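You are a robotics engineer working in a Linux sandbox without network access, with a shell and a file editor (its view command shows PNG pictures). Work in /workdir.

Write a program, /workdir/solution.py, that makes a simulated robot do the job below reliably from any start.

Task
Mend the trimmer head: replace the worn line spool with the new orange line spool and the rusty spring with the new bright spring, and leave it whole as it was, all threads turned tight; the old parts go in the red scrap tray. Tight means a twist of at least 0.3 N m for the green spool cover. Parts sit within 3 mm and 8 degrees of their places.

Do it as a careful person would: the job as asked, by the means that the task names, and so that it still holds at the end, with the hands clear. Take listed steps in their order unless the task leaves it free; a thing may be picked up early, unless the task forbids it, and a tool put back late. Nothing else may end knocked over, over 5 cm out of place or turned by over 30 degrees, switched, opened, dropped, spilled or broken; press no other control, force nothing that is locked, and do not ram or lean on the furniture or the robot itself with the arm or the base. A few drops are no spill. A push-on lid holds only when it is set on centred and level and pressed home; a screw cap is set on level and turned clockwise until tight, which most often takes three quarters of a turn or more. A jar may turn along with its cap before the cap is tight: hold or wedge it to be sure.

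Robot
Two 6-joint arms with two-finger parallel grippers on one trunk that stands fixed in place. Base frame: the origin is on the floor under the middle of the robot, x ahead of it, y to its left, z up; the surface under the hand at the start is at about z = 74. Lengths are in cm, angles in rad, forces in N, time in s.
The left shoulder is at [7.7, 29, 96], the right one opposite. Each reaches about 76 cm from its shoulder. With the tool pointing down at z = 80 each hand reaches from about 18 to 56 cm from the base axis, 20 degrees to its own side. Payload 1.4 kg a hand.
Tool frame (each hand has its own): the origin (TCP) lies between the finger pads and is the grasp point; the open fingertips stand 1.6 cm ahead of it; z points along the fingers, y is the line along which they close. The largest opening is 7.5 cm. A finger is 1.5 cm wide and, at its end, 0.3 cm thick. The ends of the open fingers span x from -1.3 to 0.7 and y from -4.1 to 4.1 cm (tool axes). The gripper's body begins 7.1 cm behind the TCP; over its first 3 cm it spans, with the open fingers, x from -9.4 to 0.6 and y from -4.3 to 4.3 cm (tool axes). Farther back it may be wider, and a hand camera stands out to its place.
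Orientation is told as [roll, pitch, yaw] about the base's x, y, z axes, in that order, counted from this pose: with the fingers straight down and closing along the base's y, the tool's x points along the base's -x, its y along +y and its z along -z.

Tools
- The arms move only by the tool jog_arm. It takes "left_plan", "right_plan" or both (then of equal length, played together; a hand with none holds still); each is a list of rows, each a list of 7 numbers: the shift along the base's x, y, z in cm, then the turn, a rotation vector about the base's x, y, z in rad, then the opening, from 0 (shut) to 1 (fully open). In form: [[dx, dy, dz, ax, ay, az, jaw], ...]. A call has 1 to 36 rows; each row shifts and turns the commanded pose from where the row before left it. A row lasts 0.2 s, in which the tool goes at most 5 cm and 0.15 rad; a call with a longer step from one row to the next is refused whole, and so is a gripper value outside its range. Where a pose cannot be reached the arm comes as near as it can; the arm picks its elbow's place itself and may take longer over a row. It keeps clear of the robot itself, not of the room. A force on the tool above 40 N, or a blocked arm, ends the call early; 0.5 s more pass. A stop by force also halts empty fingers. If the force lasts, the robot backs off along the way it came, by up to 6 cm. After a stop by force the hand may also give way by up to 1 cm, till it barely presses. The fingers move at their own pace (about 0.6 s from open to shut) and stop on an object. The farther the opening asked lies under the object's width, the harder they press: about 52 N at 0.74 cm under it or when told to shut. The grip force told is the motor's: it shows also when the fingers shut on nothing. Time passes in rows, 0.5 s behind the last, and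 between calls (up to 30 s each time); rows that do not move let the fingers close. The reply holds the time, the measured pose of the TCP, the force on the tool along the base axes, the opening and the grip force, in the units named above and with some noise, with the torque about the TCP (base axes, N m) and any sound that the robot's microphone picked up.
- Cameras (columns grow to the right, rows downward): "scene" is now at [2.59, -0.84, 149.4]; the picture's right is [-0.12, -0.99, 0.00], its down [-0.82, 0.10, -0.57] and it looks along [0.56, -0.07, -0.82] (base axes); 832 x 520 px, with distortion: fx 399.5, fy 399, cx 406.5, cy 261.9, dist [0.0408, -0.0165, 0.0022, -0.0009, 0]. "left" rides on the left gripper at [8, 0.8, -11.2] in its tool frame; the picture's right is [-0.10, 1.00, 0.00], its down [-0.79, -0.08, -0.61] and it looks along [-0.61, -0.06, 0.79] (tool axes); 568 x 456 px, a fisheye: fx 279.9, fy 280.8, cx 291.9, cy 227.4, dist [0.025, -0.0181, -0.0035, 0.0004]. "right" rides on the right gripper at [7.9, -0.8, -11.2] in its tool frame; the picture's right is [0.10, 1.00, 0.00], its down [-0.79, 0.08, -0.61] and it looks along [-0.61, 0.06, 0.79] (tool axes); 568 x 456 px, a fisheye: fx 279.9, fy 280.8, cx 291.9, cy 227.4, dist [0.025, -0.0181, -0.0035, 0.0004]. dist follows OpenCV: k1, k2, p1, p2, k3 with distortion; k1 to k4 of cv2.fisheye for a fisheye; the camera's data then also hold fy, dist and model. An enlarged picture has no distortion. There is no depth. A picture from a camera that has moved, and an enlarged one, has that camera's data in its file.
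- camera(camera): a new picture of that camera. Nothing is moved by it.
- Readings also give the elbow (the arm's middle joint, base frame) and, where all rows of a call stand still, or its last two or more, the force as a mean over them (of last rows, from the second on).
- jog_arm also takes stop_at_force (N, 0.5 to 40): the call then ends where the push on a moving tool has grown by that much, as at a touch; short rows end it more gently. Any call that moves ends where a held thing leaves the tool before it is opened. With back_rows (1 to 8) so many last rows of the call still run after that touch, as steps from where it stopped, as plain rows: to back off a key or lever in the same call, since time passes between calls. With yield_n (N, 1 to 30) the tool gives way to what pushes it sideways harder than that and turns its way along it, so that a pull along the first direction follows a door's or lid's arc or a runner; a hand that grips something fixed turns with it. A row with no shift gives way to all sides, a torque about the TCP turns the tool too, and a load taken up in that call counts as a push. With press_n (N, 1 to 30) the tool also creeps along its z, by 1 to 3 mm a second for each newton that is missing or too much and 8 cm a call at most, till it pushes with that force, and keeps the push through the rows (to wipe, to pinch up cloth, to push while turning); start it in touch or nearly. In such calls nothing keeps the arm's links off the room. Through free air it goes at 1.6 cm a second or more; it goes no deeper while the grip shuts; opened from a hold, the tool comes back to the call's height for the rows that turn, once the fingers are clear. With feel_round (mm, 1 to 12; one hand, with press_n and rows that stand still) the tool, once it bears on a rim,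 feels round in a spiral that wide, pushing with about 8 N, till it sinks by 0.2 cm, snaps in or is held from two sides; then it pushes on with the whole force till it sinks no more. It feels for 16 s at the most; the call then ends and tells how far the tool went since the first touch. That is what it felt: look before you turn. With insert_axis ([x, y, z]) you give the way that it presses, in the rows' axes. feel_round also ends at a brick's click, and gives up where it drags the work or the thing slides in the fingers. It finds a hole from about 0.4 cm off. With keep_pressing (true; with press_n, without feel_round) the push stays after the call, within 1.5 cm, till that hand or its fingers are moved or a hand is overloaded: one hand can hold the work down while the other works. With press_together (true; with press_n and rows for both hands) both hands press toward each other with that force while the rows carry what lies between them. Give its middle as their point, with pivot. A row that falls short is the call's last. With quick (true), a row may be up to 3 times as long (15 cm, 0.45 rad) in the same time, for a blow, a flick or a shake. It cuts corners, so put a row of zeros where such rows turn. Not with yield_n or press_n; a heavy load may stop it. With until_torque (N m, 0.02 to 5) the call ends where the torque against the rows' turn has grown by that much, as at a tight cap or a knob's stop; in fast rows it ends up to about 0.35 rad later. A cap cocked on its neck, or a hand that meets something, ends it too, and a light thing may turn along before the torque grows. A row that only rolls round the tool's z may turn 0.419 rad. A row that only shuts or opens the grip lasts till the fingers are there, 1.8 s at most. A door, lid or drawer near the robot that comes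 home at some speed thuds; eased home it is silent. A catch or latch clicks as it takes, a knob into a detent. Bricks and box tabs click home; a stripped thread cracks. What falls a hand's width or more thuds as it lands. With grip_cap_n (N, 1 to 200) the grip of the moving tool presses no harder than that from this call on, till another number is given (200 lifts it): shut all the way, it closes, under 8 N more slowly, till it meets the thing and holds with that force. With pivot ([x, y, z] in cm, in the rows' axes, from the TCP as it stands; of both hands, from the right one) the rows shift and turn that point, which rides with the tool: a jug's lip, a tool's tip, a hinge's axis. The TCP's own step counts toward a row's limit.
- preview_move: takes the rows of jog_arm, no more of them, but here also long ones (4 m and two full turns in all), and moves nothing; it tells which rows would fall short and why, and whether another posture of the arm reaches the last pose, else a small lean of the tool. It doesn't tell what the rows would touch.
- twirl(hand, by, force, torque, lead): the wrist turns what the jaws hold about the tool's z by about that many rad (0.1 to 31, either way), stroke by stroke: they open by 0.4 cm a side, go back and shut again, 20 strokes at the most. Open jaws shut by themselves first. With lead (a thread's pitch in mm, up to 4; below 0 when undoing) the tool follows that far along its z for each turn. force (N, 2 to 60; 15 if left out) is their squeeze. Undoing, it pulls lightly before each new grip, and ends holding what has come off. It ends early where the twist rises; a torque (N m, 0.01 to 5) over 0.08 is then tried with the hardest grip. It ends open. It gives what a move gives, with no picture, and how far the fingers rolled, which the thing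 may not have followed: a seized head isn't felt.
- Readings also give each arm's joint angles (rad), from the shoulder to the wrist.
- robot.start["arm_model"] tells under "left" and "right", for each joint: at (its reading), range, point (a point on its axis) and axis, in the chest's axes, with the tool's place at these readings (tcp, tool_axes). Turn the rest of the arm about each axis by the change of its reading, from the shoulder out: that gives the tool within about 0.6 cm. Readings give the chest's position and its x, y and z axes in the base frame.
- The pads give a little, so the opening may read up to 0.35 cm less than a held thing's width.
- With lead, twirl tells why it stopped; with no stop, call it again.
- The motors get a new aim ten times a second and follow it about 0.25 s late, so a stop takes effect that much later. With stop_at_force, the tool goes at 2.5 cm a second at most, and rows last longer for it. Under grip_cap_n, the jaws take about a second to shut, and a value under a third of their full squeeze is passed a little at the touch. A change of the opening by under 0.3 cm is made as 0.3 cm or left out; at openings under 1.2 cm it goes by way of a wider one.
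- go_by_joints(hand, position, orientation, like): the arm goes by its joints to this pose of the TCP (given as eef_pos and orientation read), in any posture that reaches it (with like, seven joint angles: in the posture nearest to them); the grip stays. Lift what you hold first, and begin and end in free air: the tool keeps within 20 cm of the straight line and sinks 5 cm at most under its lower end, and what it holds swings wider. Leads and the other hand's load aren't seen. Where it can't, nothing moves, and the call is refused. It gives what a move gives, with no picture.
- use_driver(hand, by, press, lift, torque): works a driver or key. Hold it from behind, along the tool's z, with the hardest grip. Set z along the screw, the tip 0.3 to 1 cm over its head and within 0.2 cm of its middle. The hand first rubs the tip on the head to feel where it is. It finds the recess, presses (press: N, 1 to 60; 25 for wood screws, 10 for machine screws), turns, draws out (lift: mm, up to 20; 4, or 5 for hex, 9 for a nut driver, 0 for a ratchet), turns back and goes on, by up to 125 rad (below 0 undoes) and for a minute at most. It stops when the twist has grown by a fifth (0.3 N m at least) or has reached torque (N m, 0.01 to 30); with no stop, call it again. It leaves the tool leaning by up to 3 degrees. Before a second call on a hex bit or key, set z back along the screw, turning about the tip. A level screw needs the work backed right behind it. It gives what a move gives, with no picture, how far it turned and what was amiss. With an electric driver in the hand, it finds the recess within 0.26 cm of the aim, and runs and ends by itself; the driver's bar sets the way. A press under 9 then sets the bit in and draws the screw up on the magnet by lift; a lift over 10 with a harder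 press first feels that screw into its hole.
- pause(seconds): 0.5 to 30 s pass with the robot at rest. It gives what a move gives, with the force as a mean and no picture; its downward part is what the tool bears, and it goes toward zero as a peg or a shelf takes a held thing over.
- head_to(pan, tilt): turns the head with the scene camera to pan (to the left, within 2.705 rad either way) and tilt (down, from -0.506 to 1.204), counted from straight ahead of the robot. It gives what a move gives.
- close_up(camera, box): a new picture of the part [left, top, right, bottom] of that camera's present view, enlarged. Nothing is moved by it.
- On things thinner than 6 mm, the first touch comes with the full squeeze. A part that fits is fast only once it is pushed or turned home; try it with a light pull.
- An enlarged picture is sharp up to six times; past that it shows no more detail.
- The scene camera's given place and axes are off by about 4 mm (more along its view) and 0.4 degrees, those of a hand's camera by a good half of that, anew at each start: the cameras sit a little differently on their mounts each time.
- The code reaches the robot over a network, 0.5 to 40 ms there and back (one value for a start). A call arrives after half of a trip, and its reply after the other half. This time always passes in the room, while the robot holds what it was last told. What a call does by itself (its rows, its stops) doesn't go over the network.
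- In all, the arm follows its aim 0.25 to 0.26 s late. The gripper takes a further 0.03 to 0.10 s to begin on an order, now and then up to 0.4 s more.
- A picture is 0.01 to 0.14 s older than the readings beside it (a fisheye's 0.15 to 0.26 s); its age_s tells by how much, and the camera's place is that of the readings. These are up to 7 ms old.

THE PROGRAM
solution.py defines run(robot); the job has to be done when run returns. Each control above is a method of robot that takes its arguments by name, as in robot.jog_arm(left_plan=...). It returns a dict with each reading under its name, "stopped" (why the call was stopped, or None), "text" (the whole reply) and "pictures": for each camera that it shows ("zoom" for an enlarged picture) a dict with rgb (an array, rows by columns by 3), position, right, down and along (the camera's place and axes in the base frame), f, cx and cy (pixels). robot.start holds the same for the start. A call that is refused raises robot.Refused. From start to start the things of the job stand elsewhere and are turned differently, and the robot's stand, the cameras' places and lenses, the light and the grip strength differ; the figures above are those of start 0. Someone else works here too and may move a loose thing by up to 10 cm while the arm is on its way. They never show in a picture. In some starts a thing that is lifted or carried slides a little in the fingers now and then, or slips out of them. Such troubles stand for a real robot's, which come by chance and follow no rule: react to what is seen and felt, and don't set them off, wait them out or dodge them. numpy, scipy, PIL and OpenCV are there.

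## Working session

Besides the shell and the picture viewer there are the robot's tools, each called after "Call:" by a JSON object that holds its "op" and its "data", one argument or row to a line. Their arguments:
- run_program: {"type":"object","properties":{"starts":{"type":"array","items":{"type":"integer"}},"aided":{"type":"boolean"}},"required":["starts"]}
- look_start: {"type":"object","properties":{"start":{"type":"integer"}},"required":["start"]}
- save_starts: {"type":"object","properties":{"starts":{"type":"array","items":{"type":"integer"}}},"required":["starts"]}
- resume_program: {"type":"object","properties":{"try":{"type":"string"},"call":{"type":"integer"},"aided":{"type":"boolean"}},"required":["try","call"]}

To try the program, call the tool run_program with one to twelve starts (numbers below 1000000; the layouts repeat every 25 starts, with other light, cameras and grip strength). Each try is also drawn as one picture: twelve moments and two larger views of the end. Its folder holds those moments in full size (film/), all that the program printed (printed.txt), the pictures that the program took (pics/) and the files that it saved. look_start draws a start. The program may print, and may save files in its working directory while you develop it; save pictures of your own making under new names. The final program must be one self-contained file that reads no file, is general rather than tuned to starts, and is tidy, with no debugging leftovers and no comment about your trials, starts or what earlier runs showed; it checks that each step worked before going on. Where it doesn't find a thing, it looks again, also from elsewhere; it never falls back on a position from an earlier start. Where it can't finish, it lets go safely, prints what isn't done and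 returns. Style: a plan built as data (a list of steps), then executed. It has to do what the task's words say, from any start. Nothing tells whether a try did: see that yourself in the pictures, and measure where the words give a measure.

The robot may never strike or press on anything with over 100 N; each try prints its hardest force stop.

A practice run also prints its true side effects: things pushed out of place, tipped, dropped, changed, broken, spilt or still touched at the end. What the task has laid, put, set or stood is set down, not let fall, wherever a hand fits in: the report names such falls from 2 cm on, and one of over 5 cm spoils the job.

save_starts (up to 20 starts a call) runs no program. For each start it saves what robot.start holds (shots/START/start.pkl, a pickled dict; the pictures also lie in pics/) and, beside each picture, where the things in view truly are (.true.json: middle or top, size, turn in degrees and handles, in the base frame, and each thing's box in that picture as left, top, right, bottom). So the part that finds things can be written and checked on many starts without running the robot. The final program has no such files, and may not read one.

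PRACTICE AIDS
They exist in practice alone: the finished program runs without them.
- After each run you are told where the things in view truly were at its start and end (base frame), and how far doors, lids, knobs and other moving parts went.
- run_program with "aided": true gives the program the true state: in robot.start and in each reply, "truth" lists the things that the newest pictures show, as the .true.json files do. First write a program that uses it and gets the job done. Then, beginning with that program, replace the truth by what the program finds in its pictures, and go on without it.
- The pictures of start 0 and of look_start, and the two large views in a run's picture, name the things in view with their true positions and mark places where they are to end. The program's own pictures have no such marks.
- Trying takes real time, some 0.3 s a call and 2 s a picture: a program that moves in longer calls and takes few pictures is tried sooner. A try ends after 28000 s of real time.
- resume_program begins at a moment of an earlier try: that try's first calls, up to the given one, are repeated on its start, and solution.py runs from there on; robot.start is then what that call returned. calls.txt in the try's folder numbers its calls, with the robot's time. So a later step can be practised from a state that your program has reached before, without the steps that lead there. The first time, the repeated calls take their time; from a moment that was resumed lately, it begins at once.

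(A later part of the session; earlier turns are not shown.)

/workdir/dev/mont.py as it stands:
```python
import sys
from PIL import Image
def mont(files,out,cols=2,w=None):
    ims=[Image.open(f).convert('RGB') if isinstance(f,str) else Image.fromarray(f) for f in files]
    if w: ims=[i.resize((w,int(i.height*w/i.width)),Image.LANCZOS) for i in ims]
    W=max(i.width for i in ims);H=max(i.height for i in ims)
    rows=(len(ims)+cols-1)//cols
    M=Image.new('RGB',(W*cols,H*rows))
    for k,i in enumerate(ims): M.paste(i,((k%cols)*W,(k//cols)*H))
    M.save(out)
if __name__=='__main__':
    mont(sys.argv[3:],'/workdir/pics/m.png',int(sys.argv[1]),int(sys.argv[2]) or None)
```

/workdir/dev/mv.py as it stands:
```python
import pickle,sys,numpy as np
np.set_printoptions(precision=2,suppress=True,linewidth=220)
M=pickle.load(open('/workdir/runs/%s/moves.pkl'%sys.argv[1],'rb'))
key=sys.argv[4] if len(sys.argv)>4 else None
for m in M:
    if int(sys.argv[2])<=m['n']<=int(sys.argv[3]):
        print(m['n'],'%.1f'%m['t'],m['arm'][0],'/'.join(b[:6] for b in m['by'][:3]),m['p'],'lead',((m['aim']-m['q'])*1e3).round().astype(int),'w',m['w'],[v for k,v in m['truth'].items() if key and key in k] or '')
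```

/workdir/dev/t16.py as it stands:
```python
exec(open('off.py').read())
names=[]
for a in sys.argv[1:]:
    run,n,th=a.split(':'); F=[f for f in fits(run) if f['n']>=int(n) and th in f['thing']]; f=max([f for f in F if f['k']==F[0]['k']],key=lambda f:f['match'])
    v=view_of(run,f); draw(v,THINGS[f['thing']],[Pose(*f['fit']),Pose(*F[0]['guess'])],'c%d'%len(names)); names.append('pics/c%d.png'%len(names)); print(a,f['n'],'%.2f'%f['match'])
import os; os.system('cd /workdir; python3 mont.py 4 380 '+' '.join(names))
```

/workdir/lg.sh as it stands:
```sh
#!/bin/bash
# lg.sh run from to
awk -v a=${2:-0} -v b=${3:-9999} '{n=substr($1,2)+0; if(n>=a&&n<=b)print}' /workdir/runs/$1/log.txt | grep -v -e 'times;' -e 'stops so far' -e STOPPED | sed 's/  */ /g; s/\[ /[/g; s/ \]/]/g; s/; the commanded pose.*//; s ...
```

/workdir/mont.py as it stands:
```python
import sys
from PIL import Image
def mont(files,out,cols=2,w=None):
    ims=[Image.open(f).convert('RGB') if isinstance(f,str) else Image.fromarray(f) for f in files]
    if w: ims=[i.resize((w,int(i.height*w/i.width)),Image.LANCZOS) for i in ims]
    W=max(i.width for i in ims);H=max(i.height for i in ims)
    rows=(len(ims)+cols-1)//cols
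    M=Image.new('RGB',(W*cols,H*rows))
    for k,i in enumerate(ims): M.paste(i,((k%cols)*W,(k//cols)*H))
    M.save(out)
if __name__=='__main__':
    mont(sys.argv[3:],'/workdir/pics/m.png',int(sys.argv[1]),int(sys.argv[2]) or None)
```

```bash
cd /workdir && ./lg.sh 033_start7 474 494 | grep -v -e 'fit#.* S ' | cut -c1-260; python3 dev/mv.py 033_start7 480 494 'orange line spool' | cut -c1-170; echo; ./lg.sh 033_start9 170 180 | cut -c1-200;  python3 dev/mv.py 033_start9 172 181 'worn line spool' | cut -c1-170; grep -n 'EXTRA' runs/033_start7/log.txt | sed -n 1,2p | cut -c1-600
```

```text
[475 747s] SEEN orange spool [25.32 36.93 76.73] 0 ([26.6, 36.1, 76.9], -111.0, 0)
[476 747s] SEEN bright spring [49.77 3.65 78.44] 0 ([51.0, 3.0, 78.6], 103.0, 0)
[477 747s] SEEN spool cover [38.85 4.57 75.44] 0 ([40.1, 4.0, 75.6], 27.0, 0)
[482 758s] fit#107 H orange spool m0.90 [24.4 39.55 75.62] d [-0.98 2.74 -1.11] ax [1.2 -2.3] ([26.6, 36.1, 76.9], -111.0, 0)
[482 758s] SEEN orange spool [24.2 39.4 76.73] 0 ([26.6, 36.1, 76.9], -111.0, 0)
[483 761s] LEG orange spool head left lean 20.0 open 6.0 [24.2 39.4 73.84] 0 [49.77 3.66 77.04] 0 z [0.3 0.16 -0.94] [0.29 -0.18 -0.94]
[487 766s] fit#108 H orange spool m0.92 [24.83 39.66 76.34] d [0.53 0.5 -0.38] ax [1.8 -4.7] ([26.6, 36.1, 76.9], -111.0, 0)
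[490 770s] fit#109 H orange spool m0.86 [25.01 39.3 76.32] d [0.19 -0.37 -0.02] ax [1.8 -4.6] ([26.6, 36.1, 76.9], -111.0, 0)
[492 773s] EXTRA ["left hand out of reach, approached as far as the arm can: row 5 (row 5: the arm would meet the robot's body; short by 0.3 cm and 0.0 rad)"]
[492 773s] Trouble in "set the orange spool over the spring": the left arm's move ended early: out of reach
480 757.0 l follow/slide/go [25.21 37.01 90.63] lead [ 12  17  14 -19  15  11] w 7.48 [([26.6, 36.1, 76.9], -111.0, 0)]
481 758.0 l carrie/close_/inspec [25.21 37.01 90.62] lead [ 12  17  14 -19  15  11] w 7.48 [([26.6, 36.1, 76.9], -111.0, 0)]
483 760.7 l follow/slide/go [ 20.04  46.85 100.03] lead [ -6 -23 -16  12 -16 -10] w 7.48 [([26.6, 36.1, 76.9], -111.0, 0)]
484 762.1 l open/pick/bring [ 20.05  46.86 100.07] lead [ -6 -21 -16  13 -16 -10] w 5.98 [([26.6, 36.1, 76.9], -111.0, 0)]
485 765.0 l follow/slide/go [23.89 39.33 83.41] lead [  7 -10  11 -18  11  14] w 5.98 [([26.6, 36.1, 76.9], -111.0, 0)]
486 766.0 l carrie/close_/sight [23.89 39.33 83.41] lead [  7  -9  10 -17  11  14] w 5.98 [([26.6, 36.1, 76.9], -111.0, 0)]
488 768.7 l follow/slide/go [24.36 39.32 80.26] lead [ 10   7  10 -13  18  15] w 5.98 [([26.6, 36.1, 76.9], -111.0, 0)]
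489 769.7 l carrie/close_/sight [24.34 39.32 80.25] lead [ 10   6  11 -14  17  17] w 5.98 [([26.6, 36.1, 76.9], -111.0, 0)]
491 771.4 l follow/slide/go [24.73 38.97 80.33] lead [  8 -10 -16 -20  15  11] w 5.98 [([26.6, 36.1, 76.9], -111.0, 0)]
493 773.9 l let_go/carry_/run [24.57 38.93 79.02] lead [ 0 -1  1  0  0  0] w 5.98 [([26.6, 36.1, 76.9], -111.0, 0)]

[173 300s] fit#33 H board m0.63 [51.06 13.61 74.44] d [-0.26 0.28 0.18] ax [-0.4 -0.2] 
[178 306s] STOP stopped in row 2 (right hand): the arm was blocked, the commanded pose 7.5 5.99 {'bright s': ([50.0, 46.2, 75.4], 0), 'orange l': ([36.3, 19.2, 76.9], 0),
[178 306s] Trouble in "put the worn spool in the scrap tray": the right arm's move ended early: stopped in row 2 (right hand): the arm was blocked
172 299.8 r carrie/close_/take_b [50.92 13.07 83.06] lead [  6 -42  25 -30  15  -8] w 5.99 [([50.9, 13.1, 80.1], -91.0, 0)]
174 301.9 r follow/slide/go [51.09 13.1  80.79] lead [  8 -46  24 -20  14  12] w 5.99 [([50.9, 13.1, 80.1], -91.0, 0)]
175 302.9 r settle/pick/bring [50.99 13.06 81.17] lead [  7 -45  19  -9  15  12] w 5.99 [([50.9, 13.1, 80.1], -91.0, 0)]
176 303.8 r settle/pick/bring [50.97 13.03 81.17] lead [  9 -45   6 -12  20  13] w 5.99 [([50.9, 13.1, 80.1], -91.0, 0)]
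177 304.8 r settle/pick/bring [50.96 13.09 81.25] lead [  6 -47  -4 -19  13  11] w 5.99 [([50.9, 13.1, 80.1], -91.0, 0)]
179 307.2 l let_go/carry_/run [ 20.12  46.68 100.09] lead [-1  0 -1  2 -2 -1] w 7.5 [([50.9, 13.1, 80.1], -91.0, 0)]
181 309.0 r let_go/carry_/run [51.07 13.17 81.45] lead [0 0 0 0 0 0] w 5.99 [([50.9, 13.1, 80.1], -91.0, 0)]
299:[492 773s]   EXTRA ["left hand out of reach, approached as far as the arm can: row 5 (row 5: the arm would meet the robot's body; short by 0.3 cm and 0.0 rad)"]
313:[516 803s]   EXTRA ["left hand out of reach, approached as far as the arm can: row 4 (row 4: the arm would meet the robot's body; short by 0.4 cm and 0.0 rad)"]
```

```bash
cd /workdir && ./lg.sh 033_start6 340 376 | grep -v -e 'fit#.* S ' -e 'SEEN [^r]' | awk '!/fit#.* H rus/ || /m0.[3-9]/' | cut -c1-200; python3 dev/mv.py 033_start6 366 376 'rusty spring' | cut -c1-170; echo; ./lg.sh 033_start9 357 393 | grep -v -e 'fit#.* S ' -e 'SEEN [^r]' | awk '!/fit#.* H rus/ || /m0.[3-9]/' | cut -c1-200;  python3 dev/mv.py 033_start9 384 393 'rusty spring' | cut -c1-170; grep -h 'SEEN board' runs/033_start[69]/log.txt; cd dev; python3 t16.py 033_start6:368:rusty 033_start9:386:rusty 033_start1:286:rusty 033_start8:330:rusty
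```

```text
[340 614s] Trouble in "put the rusty spring in the scrap tray": something holds the left hand back
[348 627s] SEEN rusty spring [50.73 -8.53 77.86] 90 ([50.4, -9.4, 78.1], -105.0, 90)
[357 639s] fit#88 H board m0.90 [51.37 -6.15 74.59] d [0.05 0.02 -0.02] ax [-0.1 -0.] 
[359 640s] fit#89 H rusty spring m0.49 [50.78 -8.52 77.97] d [0.05 0.01 0.12] ax [55.6 -14.] ([50.4, -9.4, 78.1], -105.0, 90)
[359 640s] SEEN rusty spring [50.76 -8.49 77.85] 90 ([50.4, -9.4, 78.1], -105.0, 90)
[362 651s] LEG rusty spring mat left lean ends open 3.800001 [49.4 -8.15 77.86] 90 [41.4 6. 74.66] 90 z [-0.18 -0.68 -0.71] [-0. -0.26 -0.97]
[366 678s] fit#90 H board m0.46 [51.29 -6.14 74.64] d [-0.02 0.03 0.03] ax [0. -0.] 
[368 680s] fit#91 H rusty spring m0.54 [50.78 -8.46 78.04] d [0.02 0.03 0.17] ax [55.6 -13.8] ([50.4, -9.4, 78.1], -105.0, 90)
[371 683s] fit#92 H board m0.48 [51.31 -6.16 74.56] d [-0.01 0.01 -0.05] ax [-0. 0.] 
[373 685s] fit#93 H rusty spring m0.52 [50.77 -8.47 78.01] d [-0.01 0. -0.02] ax [55.6 -14.] ([50.4, -9.4, 78.1], -105.0, 90)
[375 688s] Trouble in "put the rusty spring in the scrap tray": something holds the left hand back
367 679.8 l carrie/close_/sight [51.16 -7.73 83.18] lead [  8  27 -12 -14 -22  21] w 3.8 [([50.4, -9.4, 78.1], -105.0, 90)]
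369 682.4 l follow/slide/go [50.95 -7.72 81.07] lead [  6  29  13 -17 -18  21] w 3.8 [([50.4, -9.4, 78.1], -105.0, 90)]
370 683.4 l carrie/close_/take_b [50.93 -7.73 81.08] lead [  6  26  18 -21 -15  22] w 3.8 [([50.4, -9.4, 78.1], -105.0, 90)]
372 684.7 l carrie/close_/sight [50.92 -7.75 81.13] lead [  6  27  14 -18 -13  21] w 3.8 [([50.4, -9.4, 78.1], -105.0, 90)]
374 687.5 l follow/slide/go [51.15 -7.88 81.21] lead [  8  59  -5 -45  19  13] w 3.76 [([50.4, -9.4, 78.1], -105.0, 90)]
375 688.4 l ease_o/settle/pick [51.19 -7.81 81.44] lead [  2   2   6 -10   1   4] w 3.8 [([50.4, -9.4, 78.1], -105.0, 90)]
376 689.5 l let_go/carry_/run [51.19 -7.82 81.45] lead [ 1  2  5 -9  0  4] w 3.8 [([50.4, -9.4, 78.1], -105.0, 90)]

[357 651s] Trouble in "put the rusty spring in the scrap tray": something holds the left hand back
[366 664s] SEEN rusty spring [50.86 11.46 77.5] 90 ([50.4, 11.2, 78.2], -85.0, 90)
[374 673s] fit#96 H board m0.80 [51.15 13.36 74.2] d [-0.2 0.02 -0.06] ax [1.5 0.3] 
[376 674s] fit#97 H rusty spring m0.40 [50.75 11.52 77.63] d [-0.11 0.06 0.13] ax [57.1 5.] ([50.4, 11.2, 78.2], -85.0, 90)
[376 674s] SEEN rusty spring [50.77 11.56 77.49] 90 ([50.4, 11.2, 78.2], -85.0, 90)
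[378 682s] LEG rusty spring mat left lean ends open 3.800001 [49.38 11.43 77.49] 90 [44.4 0. 74.3] 90 z [0.05 -0.5 -0.87] [-0. -0.26 -0.97]
[382 712s] fit#98 H board m0.66 [51.54 13.3 74.31] d [0.24 -0.04 0.06] ax [-1.4 -0.3] 
[384 713s] fit#99 H rusty spring m0.55 [50.74 11.54 77.71] d [-0.03 -0.01 0.22] ax [57.1 5.] ([50.4, 11.2, 78.2], -85.0, 90)
[387 717s] fit#100 H board m0.55 [51.27 13.32 74.23] d [-0.06 -0.01 -0.03] ax [-0.1 -0.1] 
[389 718s] fit#101 H rusty spring m0.55 [50.74 11.55 77.75] d [-0.01 0. 0.04] ax [57.1 5.] ([50.4, 11.2, 78.2], -85.0, 90)
[392 723s] Trouble in "put the rusty spring in the scrap tray": something holds the left hand back
385 716.0 l follow/slide/go [50.52 12.13 80.69] lead [  6  25  11 -11   2  14] w 3.7 [([50.4, 11.2, 78.2], -85.0, 90)]
386 717.0 l carrie/close_/take_b [50.51 12.12 80.67] lead [  6  25  10 -10   2  14] w 3.7 [([50.4, 11.2, 78.2], -85.0, 90)]
388 718.2 l carrie/close_/sight [50.56 12.14 80.68] lead [  6  24  12 -12   2  15] w 3.7 [([50.4, 11.2, 78.2], -85.0, 90)]
390 720.7 l follow/slide/go [50.64 12.11 79.94] lead [  9  52  19 -41  26  13] w 3.72 [([50.4, 11.2, 78.2], -85.0, 90)]
391 721.7 l settle/pick/bring [50.65 12.18 79.82] lead [ 18  67   1 -51  55   4] w 3.72 [([50.4, 11.2, 78.2], -85.0, 90)]
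392 722.6 l ease_o/settle/pick [50.67 12.21 80.06] lead [ 3  4  0 -3  7  1] w 3.7 [([50.4, 11.2, 78.2], -85.0, 90)]
393 723.6 l let_go/carry_/run [50.68 12.22 80.06] lead [ 3  3  1 -3  7  1] w 3.7 [([50.4, 11.2, 78.2], -85.0, 90)]
[12 16s]   SEEN board of the head [51.32 -6.17 74.61] 0 
[11 14s]   SEEN board of the head [51.32 13.34 74.26] 0 
033_start6:368:rusty 368 0.54
033_start9:386:rusty 389 0.55
033_start1:286:rusty 305 0.38
033_start8:330:rusty 332 0.49
```

View /workdir/pics/m.png

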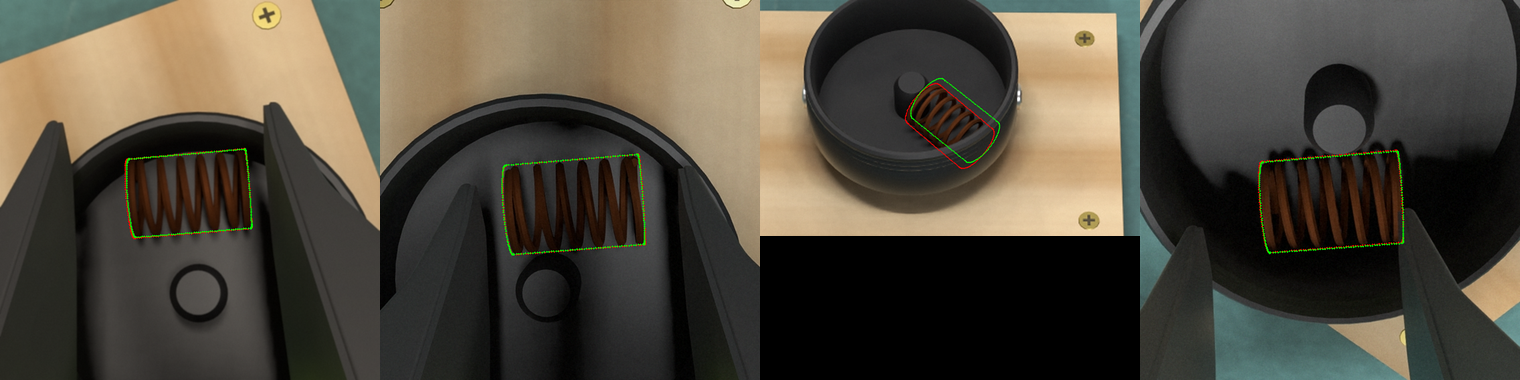

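```bash
cd /workdir/dev; ls; wc -l s?.py; cat s1.py s2.py
```

```text
an2.py
arm.py
base.py
dbg.py
dv.py
e1.py
e2.py
e3.py
e4.py
e5.py
e6.py
e7.py
e8.py
e9.py
helix.py
inj.py
keep.py
kin.py
lay.py
md.sh
mi.sh
mk.sh
model.py
mont.py
mv.py
off.py
plot.py
reach.py
s1.py
s2.py
s3.py
s4.py
s5.py
sc.py
sub.py
t1.py
t10.py
t11.py
t12.py
t13.py
t14.py
t15.py
t16.py
t17.py
t18.py
t19.py
t2.py
t20.py
t21.py
t22.py
t23.py
t24.py
t25.py
t26.py
t27.py
t28.py
t29.py
t3.py
t30.py
t31.py
t4.py
t5.py
t6.py
t7.py
t8.py
t9.py
v1
v2
v3
vis.py
x.py
  107 s1.py
  466 s2.py
  217 s3.py
  238 s4.py
  474 s5.py
   14 sc.py
 1516 total
"""Mends the trimmer head: cover off, old spool and spring to the scrap tray, new ones in, cover on tight.

Lengths are in cm, angles in rad. A thing's pose is that of the middle of its foot, with z along its axis.
Things are found by fitting their shapes to pictures. The head's board is the landmark on which each hand
corrects its readings before close work. The plan stands at the end of the file.
"""
from contextlib import suppress
from dataclasses import dataclass, replace
from functools import partial
from itertools import islice, product
from typing import Callable

import cv2
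import numpy as np
from scipy.ndimage import gaussian_filter1d
from scipy.spatial.transform import Rotation

DEG = np.pi / 180
UP = np.array([0.0, 0.0, 1.0])
FINGERS_DOWN = np.diag([-1.0, 1.0, -1.0])


class Trouble(Exception):
    """What is seen or felt is not what the step needs."""


class OutOfView(Trouble):
    pass


# ---------------------------------------------------------------- geometry

def unit(v):
    return v / (np.linalg.norm(v, axis=-1, keepdims=True) + 1e-12)


def rotation(vector):
    return Rotation.from_rotvec(vector).as_matrix()


def rotation_vector(matrix):
    return Rotation.from_matrix(matrix).as_rotvec()


def radial(angle):
    return np.stack([np.cos(angle), np.sin(angle), np.zeros_like(angle)], axis=-1)


def circle(count):
    return radial(np.linspace(0, 2 * np.pi, count, endpoint=False))


def tilted(*degrees):
    """Axes that are tilted by these angles in directions all round."""
    return [rotation(tilt * DEG * axis) for tilt in degrees for axis in circle(1 + round(11 * np.sin(tilt * DEG)))]


def apart(a, b):
    """The distance as seen from above."""
    return np.linalg.norm((a - b)[..., :2], axis=-1)


class Pose:
    def __init__(self, p=(0, 0, 0), R=np.eye(3)):
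        self.p, self.R = np.array(p, float), R

    def __matmul__(self, other):
        return Pose(self.p + self.R @ other.p, self.R @ other.R)

    def inverse(self):
        return Pose(-self.p @ self.R, self.R.T)

    def place(self, points):
        return self.p + np.asarray(points) @ self.R.T

    def local(self, points):
        return (points - self.p) @ self.R

    def raised(self, by):
        return Pose(self.p + by * UP, self.R)

    def spun(self, angle):
        return Pose(self.p, self.R @ rotation(angle * UP))

    def aligned(self, other):
        """This pose, brought to the other's place and axis by the smallest turn."""
        normal = np.cross(self.R[:, 2], other.R[:, 2])
        angle = np.arctan2(np.linalg.norm(normal), self.R[:, 2] @ other.R[:, 2])
        return Pose(other.p, rotation(angle * unit(normal)) @ self.R)

    def way_to(self, other):
        return other.p - self.p, rotation_vector(other.R @ self.R.T)

    def line_to(self, other, shares):
        shift, turn = self.way_to(other)
        return [Pose(self.p + k * shift, rotation(k * turn) @ self.R) for k in shares]

    @property
    def tilt(self):
        return np.arccos(np.clip(self.R[2, 2], -1, 1))


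def tool_axes(yaw, lean):
    """The fingers point down, leaning toward the direction yaw."""
    return rotation(yaw * UP) @ rotation([0, -lean, 0]) @ FINGERS_DOWN


# ---------------------------------------------------------------- cameras and colours

class View:
    """A picture with its camera's model; frame carries the camera's given pose into the frame worked in."""

    def __init__(self, picture, frame):
        axes = np.column_stack([picture['right'], picture['down'], picture['along']])
        self.pose = frame @ Pose(picture['position'], rotation(rotation_vector(axes)))
        self.rgb = np.asarray(picture['rgb'], np.float32)
        self.size = np.array(self.rgb.shape[1::-1])
        self.focal = np.array([picture['f'], picture.get('fy', picture['f'])])
        self.middle = np.array([picture['cx'], picture['cy']])
        self.fisheye = picture.get('model') == 'fisheye'
        self.dist = picture.get('dist', np.zeros(5))

    def project(self, points):
        x, y, z = np.moveaxis(self.pose.local(points), -1, 0)
        k = self.dist
        if self.fisheye:
            r = np.hypot(x, y) + 1e-9
            t = np.minimum(np.arctan2(r, z), 1.5)
            s = t * (1 + k[0] * t**2 + k[1] * t**4 + k[2] * t**6 + k[3] * t**8) / r
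            u, v = x * s, y * s
        else:
            a, b = x / np.maximum(z, 0.1), y / np.maximum(z, 0.1)
            r = np.minimum(a * a + b * b, 2.5)
            s = 1 + k[0] * r + k[1] * r**2 + k[4] * r**3
            u = a * s + 2 * k[2] * a * b + k[3] * (r + 2 * a * a)
            v = b * s + 2 * k[3] * a * b + k[2] * (r + 2 * b * b)
        return np.stack([u, v], axis=-1) * self.focal + self.middle

    def sample(self, points, image=None):
        """What the picture shows at a grid of points; zero outside of it."""
        pixels = self.project(points).astype(np.float32)
        return cv2.remap(self.rgb if image is None else image, pixels, None, cv2.INTER_LINEAR)

    def at_level(self, point, z):
        """The point at height z on the same line of sight."""
        ray = point - self.pose.p
        return self.pose.p + ray * (z - self.pose.p[2]) / ray[2]

    def scale(self, point):
        """Pixels to the centimetre at the point."""
        return self.focal[0] / np.linalg.norm(point - self.pose.p)


class Camera:
    """The scene camera, or the one that rides on the given arm."""

    def __init__(self, robot, name, arm=None):
        self.robot, self.name, self.arm = robot, name, arm
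        self.lens = None

    def carrier(self):
        """The pose of what carries the camera, at rest: as read and as corrected."""
        if self.arm is None:
            return Pose(), Pose()
        self.arm.rest()
        return self.arm.read, self.arm.pose

    def picture(self):
        read, pose = self.carrier()
        picture = self.robot.camera(camera=self.name)['pictures'][self.name]
        self.lens = View(picture, read.inverse())
        return View(picture, pose @ read.inverse())

    def close_up(self, point, radius):
        if self.lens is None:
            self.picture()
        read, pose = self.carrier()
        point = pose.local(point)
        half = self.lens.focal[0] * np.arctan2(radius, np.linalg.norm(point - self.lens.pose.p))
        box = np.clip(self.lens.project(point) + [[-half], [half]], 0, self.lens.size).astype(int)
        if np.min(box[1] - box[0]) < half:
            raise OutOfView(f'the place is out of view of the {self.name} camera')
        picture = self.robot.close_up(camera=self.name, box=box.ravel().tolist())['pictures']['zoom']
        return View(picture, pose @ read.inverse())


def blurred(image, by):
    return cv2.GaussianBlur(image, (0, 0), by)


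def ramp(x, none, full):
    return np.clip((x - none) / (full - none), 0, 1)


def tint(rgb):
    """The log ratios red to green and green to blue, which shade leaves alone."""
    red, green, blue = np.moveaxis(np.log(rgb + 6.0), -1, 0)
    return red - green, green - blue


def is_mat(rgb):
    rg, gb = tint(rgb)
    return ramp(rg, -0.08, -0.2) * ramp(gb, 0.35, 0.2)


def is_wood(rgb):
    rg, gb = tint(rgb)
    return ramp(rg, 0.0, 0.08) * ramp(rg, 0.55, 0.4) * ramp(gb, 0.05, 0.12) * ramp(gb, 0.9, 0.7)


def is_green(rgb):
    rg, gb = tint(rgb)
    return ramp(rg, 0.02, -0.08) * ramp(gb, 0.35, 0.6)


def is_orange(rgb):
    rg, gb = tint(rgb)
    return ramp(rg + gb, 0.75, 1.0) * ramp(rg, 0.02, 0.12) * ramp(gb - 0.35 * rg, 0.0, 0.15)


def is_red(rgb):
    rg, gb = tint(rgb)
    return ramp(rg, 0.4, 0.6) * ramp(gb - 0.35 * rg, 0.1, -0.02)


def is_grey(rgb):
    rg, gb = tint(rgb)
    return ramp(rg, -0.16, -0.08) * ramp(rg + gb, 0.45, 0.3) * ramp(rgb.mean(axis=-1), 25, 45)


def is_rusty(wire):
    """Judges the colours along a wire as a whole, since much of it may be hidden or in shade."""
    rg, gb = tint(wire)
    return np.mean(ramp(rg, 0.2, 0.35) * ramp(gb, 0.2, 0.35)) > 0.2


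def is_bright(wire):
    return not is_rusty(wire)


# ---------------------------------------------------------------- shapes and how they are fitted

def edge_offsets(view, pixels, normals, reach, border):
    """How far along each normal an edge lies whose two colours suit border, and how clear it is."""
    gap = 4
    steps = np.arange(-reach - gap, reach + gap + 1)
    grid = pixels[:, None] + normals[:, None] * steps[:, None]
    beside = (normals[:, ::-1] * [1, -1])[:, None]
    strips = np.mean([cv2.remap(view.rgb, (grid + k * beside).astype(np.float32), None, cv2.INTER_LINEAR)
                      for k in range(-2, 3)], axis=0)
    slope = np.linalg.norm(gaussian_filter1d(strips, 1.0, axis=1, order=1), axis=2)[:, gap:-gap]
    strips = gaussian_filter1d(strips, 1.0, axis=1)
    seen = np.all((grid > 2) & (grid < view.size - 3), axis=2)
    fits = border(strips[:, :-2 * gap], strips[:, 2 * gap:]) * seen[:, :-2 * gap] * seen[:, 2 * gap:]
    peak = np.zeros(slope.shape, bool)
    peak[:, 1:-1] = (slope[:, 1:-1] >= slope[:, :-2]) & (slope[:, 1:-1] > slope[:, 2:])
    rows = np.arange(len(pixels))
    best = np.clip((peak * fits * np.sqrt(slope)).argmax(axis=1), 1, 2 * reach - 1)
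    before, at, after = (slope[rows, best + k] for k in (-1, 0, 1))
    fraction = np.clip(0.5 * (before - after) / np.minimum(before - 2 * at + after, -1e-6), -0.5, 0.5)
    return best - reach + fraction, peak[rows, best] * ramp(fits[rows, best], 0.2, 0.6) * ramp(at, 1.5, 5)


def edge_field(rgb):
    """Each pixel's edge direction as a doubled angle, with a length that saturates with the contrast."""
    soft = blurred(np.sqrt(rgb), 0.8)
    gx, gy = cv2.Sobel(soft, -1, 1, 0) / 8, cv2.Sobel(soft, -1, 0, 1) / 8
    xx, yy, xy = (gx * gx).sum(axis=2), (gy * gy).sum(axis=2), (gx * gy).sum(axis=2)
    size = np.sqrt(xx + yy) + 1e-6
    return np.dstack([xx - yy, 2 * xy]) / (size * (size + 0.4))[..., None]


def along_edges(field, pixels, normals):
    """How well the edges at each row of pixels run square to the normals."""
    found, (nx, ny) = cv2.remap(field, pixels.astype(np.float32), None, cv2.INTER_LINEAR), np.moveaxis(normals, -1, 0)
    return np.mean(found[..., 0] * (nx * nx - ny * ny) + found[..., 1] * 2 * nx * ny, axis=1)


class Solid:
    """A shape that is fitted by its outline. The match is the share of the outline that is seen."""

    LEAST_MATCH = 0.25      # enough where the thing is expected
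    FAIR_MATCH = 0.46       # enough anywhere
    GOOD_MATCH = 0.65       # no other pose need be tried
    RAY = 0.08 * np.sinh(np.linspace(-5.5, 5.5, 121))
    fallen = ()             # the axes with which it may come to lie

    def outline(self, eye):
        """The points where the sight from eye grazes the shape, and the outward directions there."""
        points, tangents = self.edges(eye)
        sight = unit(points - eye)
        across = unit(np.cross(sight, tangents))
        rays = points[:, None] + sight[:, None] * self.RAY[:, None]
        one, other = (self.holds(rays + k * across[:, None]).any(axis=1) for k in (0.015, -0.015))
        return points[one != other], np.where(one[:, None], -across, across)[one != other]

    def credence(self, view, pose):
        """How far a fitted pose is to be believed against others that match as well."""
        return 1.0

    def fit(self, view, colour, guess, slack, tilt):
        """The pose, within about slack and tilt of the guess, that best explains the picture; and its match."""
        pose = guess
        prior = 1 / np.square([slack, slack, slack, tilt, tilt, max(tilt, 0.08)])
        widest = np.clip(self.SEARCH * slack * view.scale(guess.p), 20, 220)
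        for reach in np.r_[widest, widest, np.geomspace(widest, 4, 8)].round().astype(int):
            points, outward = self.outline(pose.local(view.pose.p))
            pixels = view.project(pose.place(points))
            normals = unit(view.project(pose.place(points + 0.01 * outward)) - pixels)
            offset, clear = edge_offsets(view, pixels, normals, reach, partial(self.border, colour))
            edge = pixels + normals * offset[:, None]
            for scatter in (reach, reach / 3, reach / 6):
                placed = pose.place(points)
                pixels = view.project(placed)
                miss = np.sum((edge - pixels) * normals, axis=1)
                by_shift = 100 * np.column_stack([np.sum((view.project(placed + 0.01 * e) - pixels) * normals, axis=1)
                                                  for e in np.eye(3)])
                slopes = np.hstack([by_shift, np.cross(placed - pose.p, by_shift)])
                weighted = slopes.T * clear / ((1 + (miss / scatter) ** 2) * min(3 * scatter, 20)) ** 2
                step = np.linalg.solve(weighted @ slopes + np.diag(prior),
                                       weighted @ miss - prior * np.concatenate(guess.way_to(pose)))
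                pose = Pose(pose.p + step[:3], rotation(step[3:]) @ pose.R)
            if np.linalg.norm(pose.p - guess.p) > 5 * slack:
                return guess, 0.0
        return pose, np.mean((clear > 0.3) & (np.abs(miss - slopes @ step) < 2))


class Lathe(Solid):
    """A solid of revolution. The profile lists radius and height from the foot up; rims, those that mark its ends."""

    SEARCH, STRAY = 2, 1.3

    def __init__(self, *profile, rims=(), fallen=()):
        self.rims, self.fallen = rims, fallen
        self.r, self.z = np.array(profile, float).T
        self.z += 1e-6 * np.arange(len(profile))
        self.radius, self.height = self.r.max(), self.z[-1]
        self.skin = np.vstack([r * circle(12) + z * UP for r, z in zip([0.5 * self.r[0], *self.r], [0, *self.z])])

    @staticmethod
    def border(colour, inner, outer):
        darker = ramp((outer.sum(axis=-1) + 20) / (inner.sum(axis=-1) + 20), 0.6, 0.45)
        return colour(inner) * np.maximum(1 - colour(outer), darker * is_grey(inner))

    def holds(self, points, margin=0.0):
        x, y, z = np.moveaxis(points, -1, 0)
        within = np.hypot(x, y) < np.interp(z - margin, self.z, self.r) + margin
        return within & (z > self.z[0] - margin) & (z < self.height + margin)

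    def credence(self, view, pose):
        """The outline is much the same from both ends, so the rim that marks the nearer one has to show."""
        facing = unit(pose.local(view.pose.p) - self.height / 2 * UP)[2]
        if abs(facing) < 0.4:
            return 1.0
        r, z = self.rims[int(facing > 0)]
        pixels, step = view.project(pose.place(r * circle(60) + z * UP)), 0.04 * view.scale(pose.p)
        normals = unit(np.gradient(pixels, axis=0))[:, ::-1] * [1, -1]
        shifts = step * np.array(list(product(range(-12, 13), repeat=2)))
        field = blurred(edge_field(view.rgb), step / 2)
        return ramp(along_edges(field, pixels + shifts[:, None], normals).max(), 0.08, 0.3)

    def edges(self, eye):
        points, tangents = [], []
        for r, z in zip(self.r, self.z):
            ring = circle(int(120 * r / self.radius))
            points.append(r * ring + z * UP)
            tangents.append(np.cross(UP, ring))
        for r0, z0, r1, z1 in zip(self.r, self.z, self.r[1:], self.z[1:]):
            cosine = (r0 + (r1 - r0) * (eye[2] - z0) / (z1 - z0)) / (np.hypot(*eye[:2]) + 1e-9)
            count = max(1, int(19 * np.hypot(r1 - r0, z1 - z0) / self.radius))
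            for side in (-1, 1) if abs(cosine) < 1 else ():
                out = radial(np.arctan2(eye[1], eye[0]) + side * np.arccos(cosine))
                along = (r1 - r0) * out + (z1 - z0) * UP
                points.append(r0 * out + z0 * UP + along * (np.arange(count)[:, None] + 0.5) / count)
                tangents.append(np.tile(along, (count, 1)))
        return np.vstack(points), np.vstack(tangents)


class Block(Solid):
    """A box that stands on the mat, longest along its y."""

    SEARCH, FAIR_MATCH = 5, 0.35

    def __init__(self, depth, length, height, floor=0.0):
        self.low, self.high = np.array([-depth / 2, -length / 2, floor]), np.array([depth / 2, length / 2, height])
        self.radius, self.height = np.hypot(depth, length) / 2, height
        self.footprint = np.array([depth, length])

    @staticmethod
    def border(colour, inner, outer):
        return colour(inner) * is_mat(outer)

    def holds(self, points, margin=0.0):
        return np.maximum(self.low - points, points - self.high).max(axis=-1) < margin

    def edges(self, eye):
        points, tangents = [], []
        for k, one, other in product(range(3), (self.low, self.high), (self.low, self.high)):
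            along = np.arange(self.low[k] + 0.3, self.high[k] - 0.29, 0.25)
            points.append(np.roll(np.column_stack([along, 0 * along + other[k - 2], 0 * along + one[k - 1]]), k, 1))
            tangents.append(np.tile(np.eye(3)[k], (len(along), 1)))
        return np.vstack(points), np.vstack(tangents)


class Coil(Lathe):
    """A right-handed spring with closed ends. The match is how well the picture's edges run along its wire."""

    LEAST_MATCH, FAIR_MATCH, GOOD_MATCH, STRAY = 0.2, 0.24, 0.33, 0.8
    STAGES = (  # blur, poses kept, variations of each, rounds, stride along the wire
        (0.08, 200, 6, 4, 4), (0.035, 160, 9, 8, 4), (0.022, 40, 18, 10, 2), (0.014, 8, 36, 10, 1), (0.008, 2, 60, 14, 1))

    def __init__(self, radius, height, wire, pitch, turns):
        super().__init__((radius, 0), (radius, height), fallen=tilted(90)[:6] + tilted(50))
        turn = np.linspace(-turns / 2, turns / 2, 30 * turns)
        end = height / 2 - 1.25 * wire
        self.line = (radius - wire) * radial(2 * np.pi * turn) + np.clip(pitch * turn, -end, end)[:, None] * UP
        self.tangent = unit(np.gradient(self.line, axis=0))
        self.wire, self.pitch = wire, pitch

    def apparent_size(self, view, centres, turns):
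        rays = centres - view.pose.p
        end_on = np.abs(np.sum(unit(rays) * turns[..., 2], axis=-1))
        area = np.pi * self.radius**2 * end_on + 2 * self.radius * self.height * np.sqrt(1 - end_on**2)
        return np.sqrt(area) / np.linalg.norm(rays, axis=-1)

    def matches(self, view, field, centres, turns, stride):
        to_camera = (view.pose.R.T @ turns).transpose(0, 2, 1)
        points = self.line[::stride] @ to_camera + view.pose.local(centres)[:, None]
        tangents = self.tangent[::stride] @ to_camera
        flat = points[..., :2] / points[..., 2:]
        normals = unit((tangents[..., :2] - flat * tangents[..., 2:])[..., ::-1] * [1, -1])
        sides = [(flat + k * normals / points[..., 2:]) * view.focal + view.middle for k in (-self.wire, self.wire)]
        return np.mean([along_edges(field, pixels, normals) for pixels in sides], axis=0)

    def credence(self, view, pose):
        """Any ring looks like a spring that leans straight toward the camera."""
        return float(pose.tilt < 10 * DEG or abs(pose.R[:, 2] @ unit(pose.p - view.pose.p)) < 0.93)

    def fit(self, view, colour, guess, slack, tilt):
        """A search from coarse to fine that keeps the best of many trial poses. It needs an enlarged picture."""
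        noise = np.random.default_rng(0).normal
        centre = guess.place(self.height / 2 * UP)
        sight, field = unit(centre - view.pose.p), edge_field(view.rgb)

        def varied(centres, turns, count, across, along, tip, spin, screw):
            centres, turns = np.repeat(centres, count, 0), np.repeat(turns, count, 0)
            n = len(centres)
            shift = noise(size=(n, 3)) * across
            shift += (noise(size=n) * along - shift @ sight)[:, None] * sight
            screwed = noise(size=(n, 1)) * screw * (np.arange(n)[:, None] % 3 == 0)
            spun = noise(size=(n, 1)) * spin + 2 * np.pi * screwed
            return (centres + shift + screwed * self.pitch * turns[:, :, 2],
                    turns @ rotation(noise(size=(n, 3)) * [tip, tip, 0]) @ rotation(spun * UP))

        def rated(centres, turns, soft, stride):
            sunk = (centres - centre) @ sight / slack
            tipped = np.linalg.norm(turns[:, :, 2] - guess.R[:, 2], axis=1) / tilt
            size = self.apparent_size(view, centres, turns) / self.apparent_size(view, centre, guess.R)
            return size * self.matches(view, soft, centres, turns, stride) - 0.004 * sunk**2 - 0.01 * tipped**2

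        centres, turns = varied(centre[None], guess.R[None], 5000, slack, slack / 2, tilt / 2, 10, 0)
        for blur, keep, count, rounds, stride in self.STAGES:
            soft = blurred(field, max(0.5, blur * view.scale(centre)))
            score = rated(centres, turns, soft, stride)
            best = np.argsort(-score)[:keep]
            centres, turns, score = centres[best], turns[best], score[best]
            for size in (blur + 0.005) * np.geomspace(1, 0.4, rounds):
                new_centres, new_turns = varied(centres, turns, count, 0.6 * size, 5 * size, 0.4 * size, 5 * size, 0.8)
                new_score = rated(new_centres, new_turns, soft, stride)
                top = new_score.reshape(keep, count).argmax(axis=1) + np.arange(keep) * count
                better = new_score[top] > score
                top = top[better]
                centres[better], turns[better], score[better] = new_centres[top], new_turns[top], new_score[top]
        middle = Pose(centres[score.argmax()], turns[score.argmax()])
        coloured = colour(view.sample(middle.place(self.line)[None]))
        return middle @ Pose(-self.height / 2 * UP), score.max() * coloured


# ---------------------------------------------------------------- the things of the job

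TABLE_HEIGHT = 74.0             # roughly; it is measured on the board
COVER_HOME = 4.6                # height of the cover's foot over the table when it is screwed down
PINCH, TIP_PINCH = 0.6, 1.05    # how far ahead of the TCP the fingers pinch: as a rule, and close to the ground


@dataclass(frozen=True, eq=False)
class Thing:
    name: str
    shape: Solid
    colour: Callable

    def middle(self, pose):
        return pose.place(self.shape.height / 2 * UP)

    def around(self, middle, axes):
        return Pose(middle, axes) @ Pose(-self.shape.height / 2 * UP)

    def fit(self, view, guess, slack=0.8, tilt=0.07):
        """Its pose near the guess, or None where the picture does not show it there."""
        pose, match = self.shape.fit(view, self.colour, guess, slack, tilt)
        return pose if match >= self.shape.LEAST_MATCH else None


@dataclass(frozen=True, eq=False)
class Part(Thing):
    grip_height: float      # of the point over the foot that the fingers pinch
    grip_width: float
    opening: float          # of the fingers round it
    squeeze: float          # N
    entry: float            # height of the foot over the table where the part meets the head
    seat: float             # and where it rests in it
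    steady: int             # the tilt in degrees from which it still settles on its foot

    def grip(self, lean, pinch=PINCH):
        """By its sides, with the fingers leaning by so many degrees from its axis."""
        tool = Pose(self.grip_height * UP, tool_axes(0, lean * DEG)) @ Pose(-pinch * UP)
        return Grip(self, tool, self.grip_width, self.opening)

    def usual_grips(self):
        return [self.grip(lean) for lean in range(20, 46, 3)]

    def awkward_grips(self):
        """For a part that is far off, hemmed in or has fallen over."""
        leans = sorted([*range(-90, 20, 10), *range(20, 65, 3), 70, 80, 90], key=lambda lean: abs(lean - 20))
        if self.shape is not SPRING:
            return [self.grip(lean) for lean in leans]
        middle, length = Pose(self.middle(Pose())), self.shape.height
        by_ends = [middle @ Pose(R=rotation([side * np.pi / 2, 0, 0])) @ Pose([aside, 0, -TIP_PINCH])
                   for aside in (0, -0.35, 0.35) for side in (-1, 1)]
        return [self.grip(lean, TIP_PINCH) for lean in leans] + [Grip(self, tool, length, 4.6) for tool in by_ends]

    def alike(self, pose):
        """The poses that come to the same: a lying spring may be stood on either end."""
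        if self.shape is SPRING and pose.tilt > 45 * DEG:
            return [pose, pose @ Pose(self.shape.height * UP, rotation([np.pi, 0, 0]))]
        return [pose]

    def resting(self, point, axes):
        """Its pose when it rests over the point with these axes."""
        turned = Pose(R=axes)
        return Pose(point - self.middle(turned) * [1, 1, 0] - turned.place(self.shape.skin)[:, 2].min() * UP, axes)


@dataclass(frozen=True)
class Grip:
    part: Part
    tool: Pose              # in the part's frame
    width: float
    opening: float

    def narrowed(self):
        return replace(self, opening=self.width + 1)


SPOOL = Lathe((3.5, 0), (3.5, 0.29), (3.4, 0.29), (3.4, 2.05), (3.5, 2.05), (3.5, 2.34),
              (1.69, 2.34), (1.69, 5.31), (1.365, 5.78),
              rims=[(1.13, 0), (1.365, 5.78)], fallen=tilted(0, 20, 45, 90, 122))
SPRING = Coil(radius=0.947, height=2.8, wire=0.08, pitch=0.472, turns=7)
CAP = Lathe((4.4, 0), (4.4, 1.38), (4.32, 1.6), (2.5, 1.6), (2.5, 3.2),
            rims=[(1.8, 1.3), (2.5, 3.2)], fallen=tilted(0, 25, 55, 160, 180))
HOUSING, CUP, POST = Lathe((4.1, 1.8), (4.1, 5.85)), Lathe((3.7, 3.2), (3.7, 20)), Lathe((0.7, 3.2), (0.7, 5.0))
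TRAY_HOLLOW = Block(14.4, 19.4, 20, floor=0.4)

BOARD = Thing('board of the head', Block(11, 16, 1.8), is_wood)
TRAY = Thing('scrap tray', Block(15, 20, 3), is_red)
COVER = Part('spool cover', CAP, is_green, 2.75, 5.0, 7.5, 40, 7.9, 5.2, 50)
OLD_SPOOL = Part('worn spool', SPOOL, is_grey, 4.45, 3.3, 6.0, 30, 6.0, 3.2, 30)
NEW_SPOOL = Part('orange spool', SPOOL, is_orange, 4.45, 3.3, 6.0, 30, 6.0, 3.2, 30)
OLD_SPRING = Part('rusty spring', SPRING, is_rusty, 1.75, 1.8, 3.6, 30, 5.1, 3.2, 20)
NEW_SPRING = Part('bright spring', SPRING, is_bright, 1.75, 1.8, 3.6, 30, 5.1, 3.2, 20)
PARTS = (COVER, OLD_SPOOL, NEW_SPOOL, OLD_SPRING, NEW_SPRING)
```

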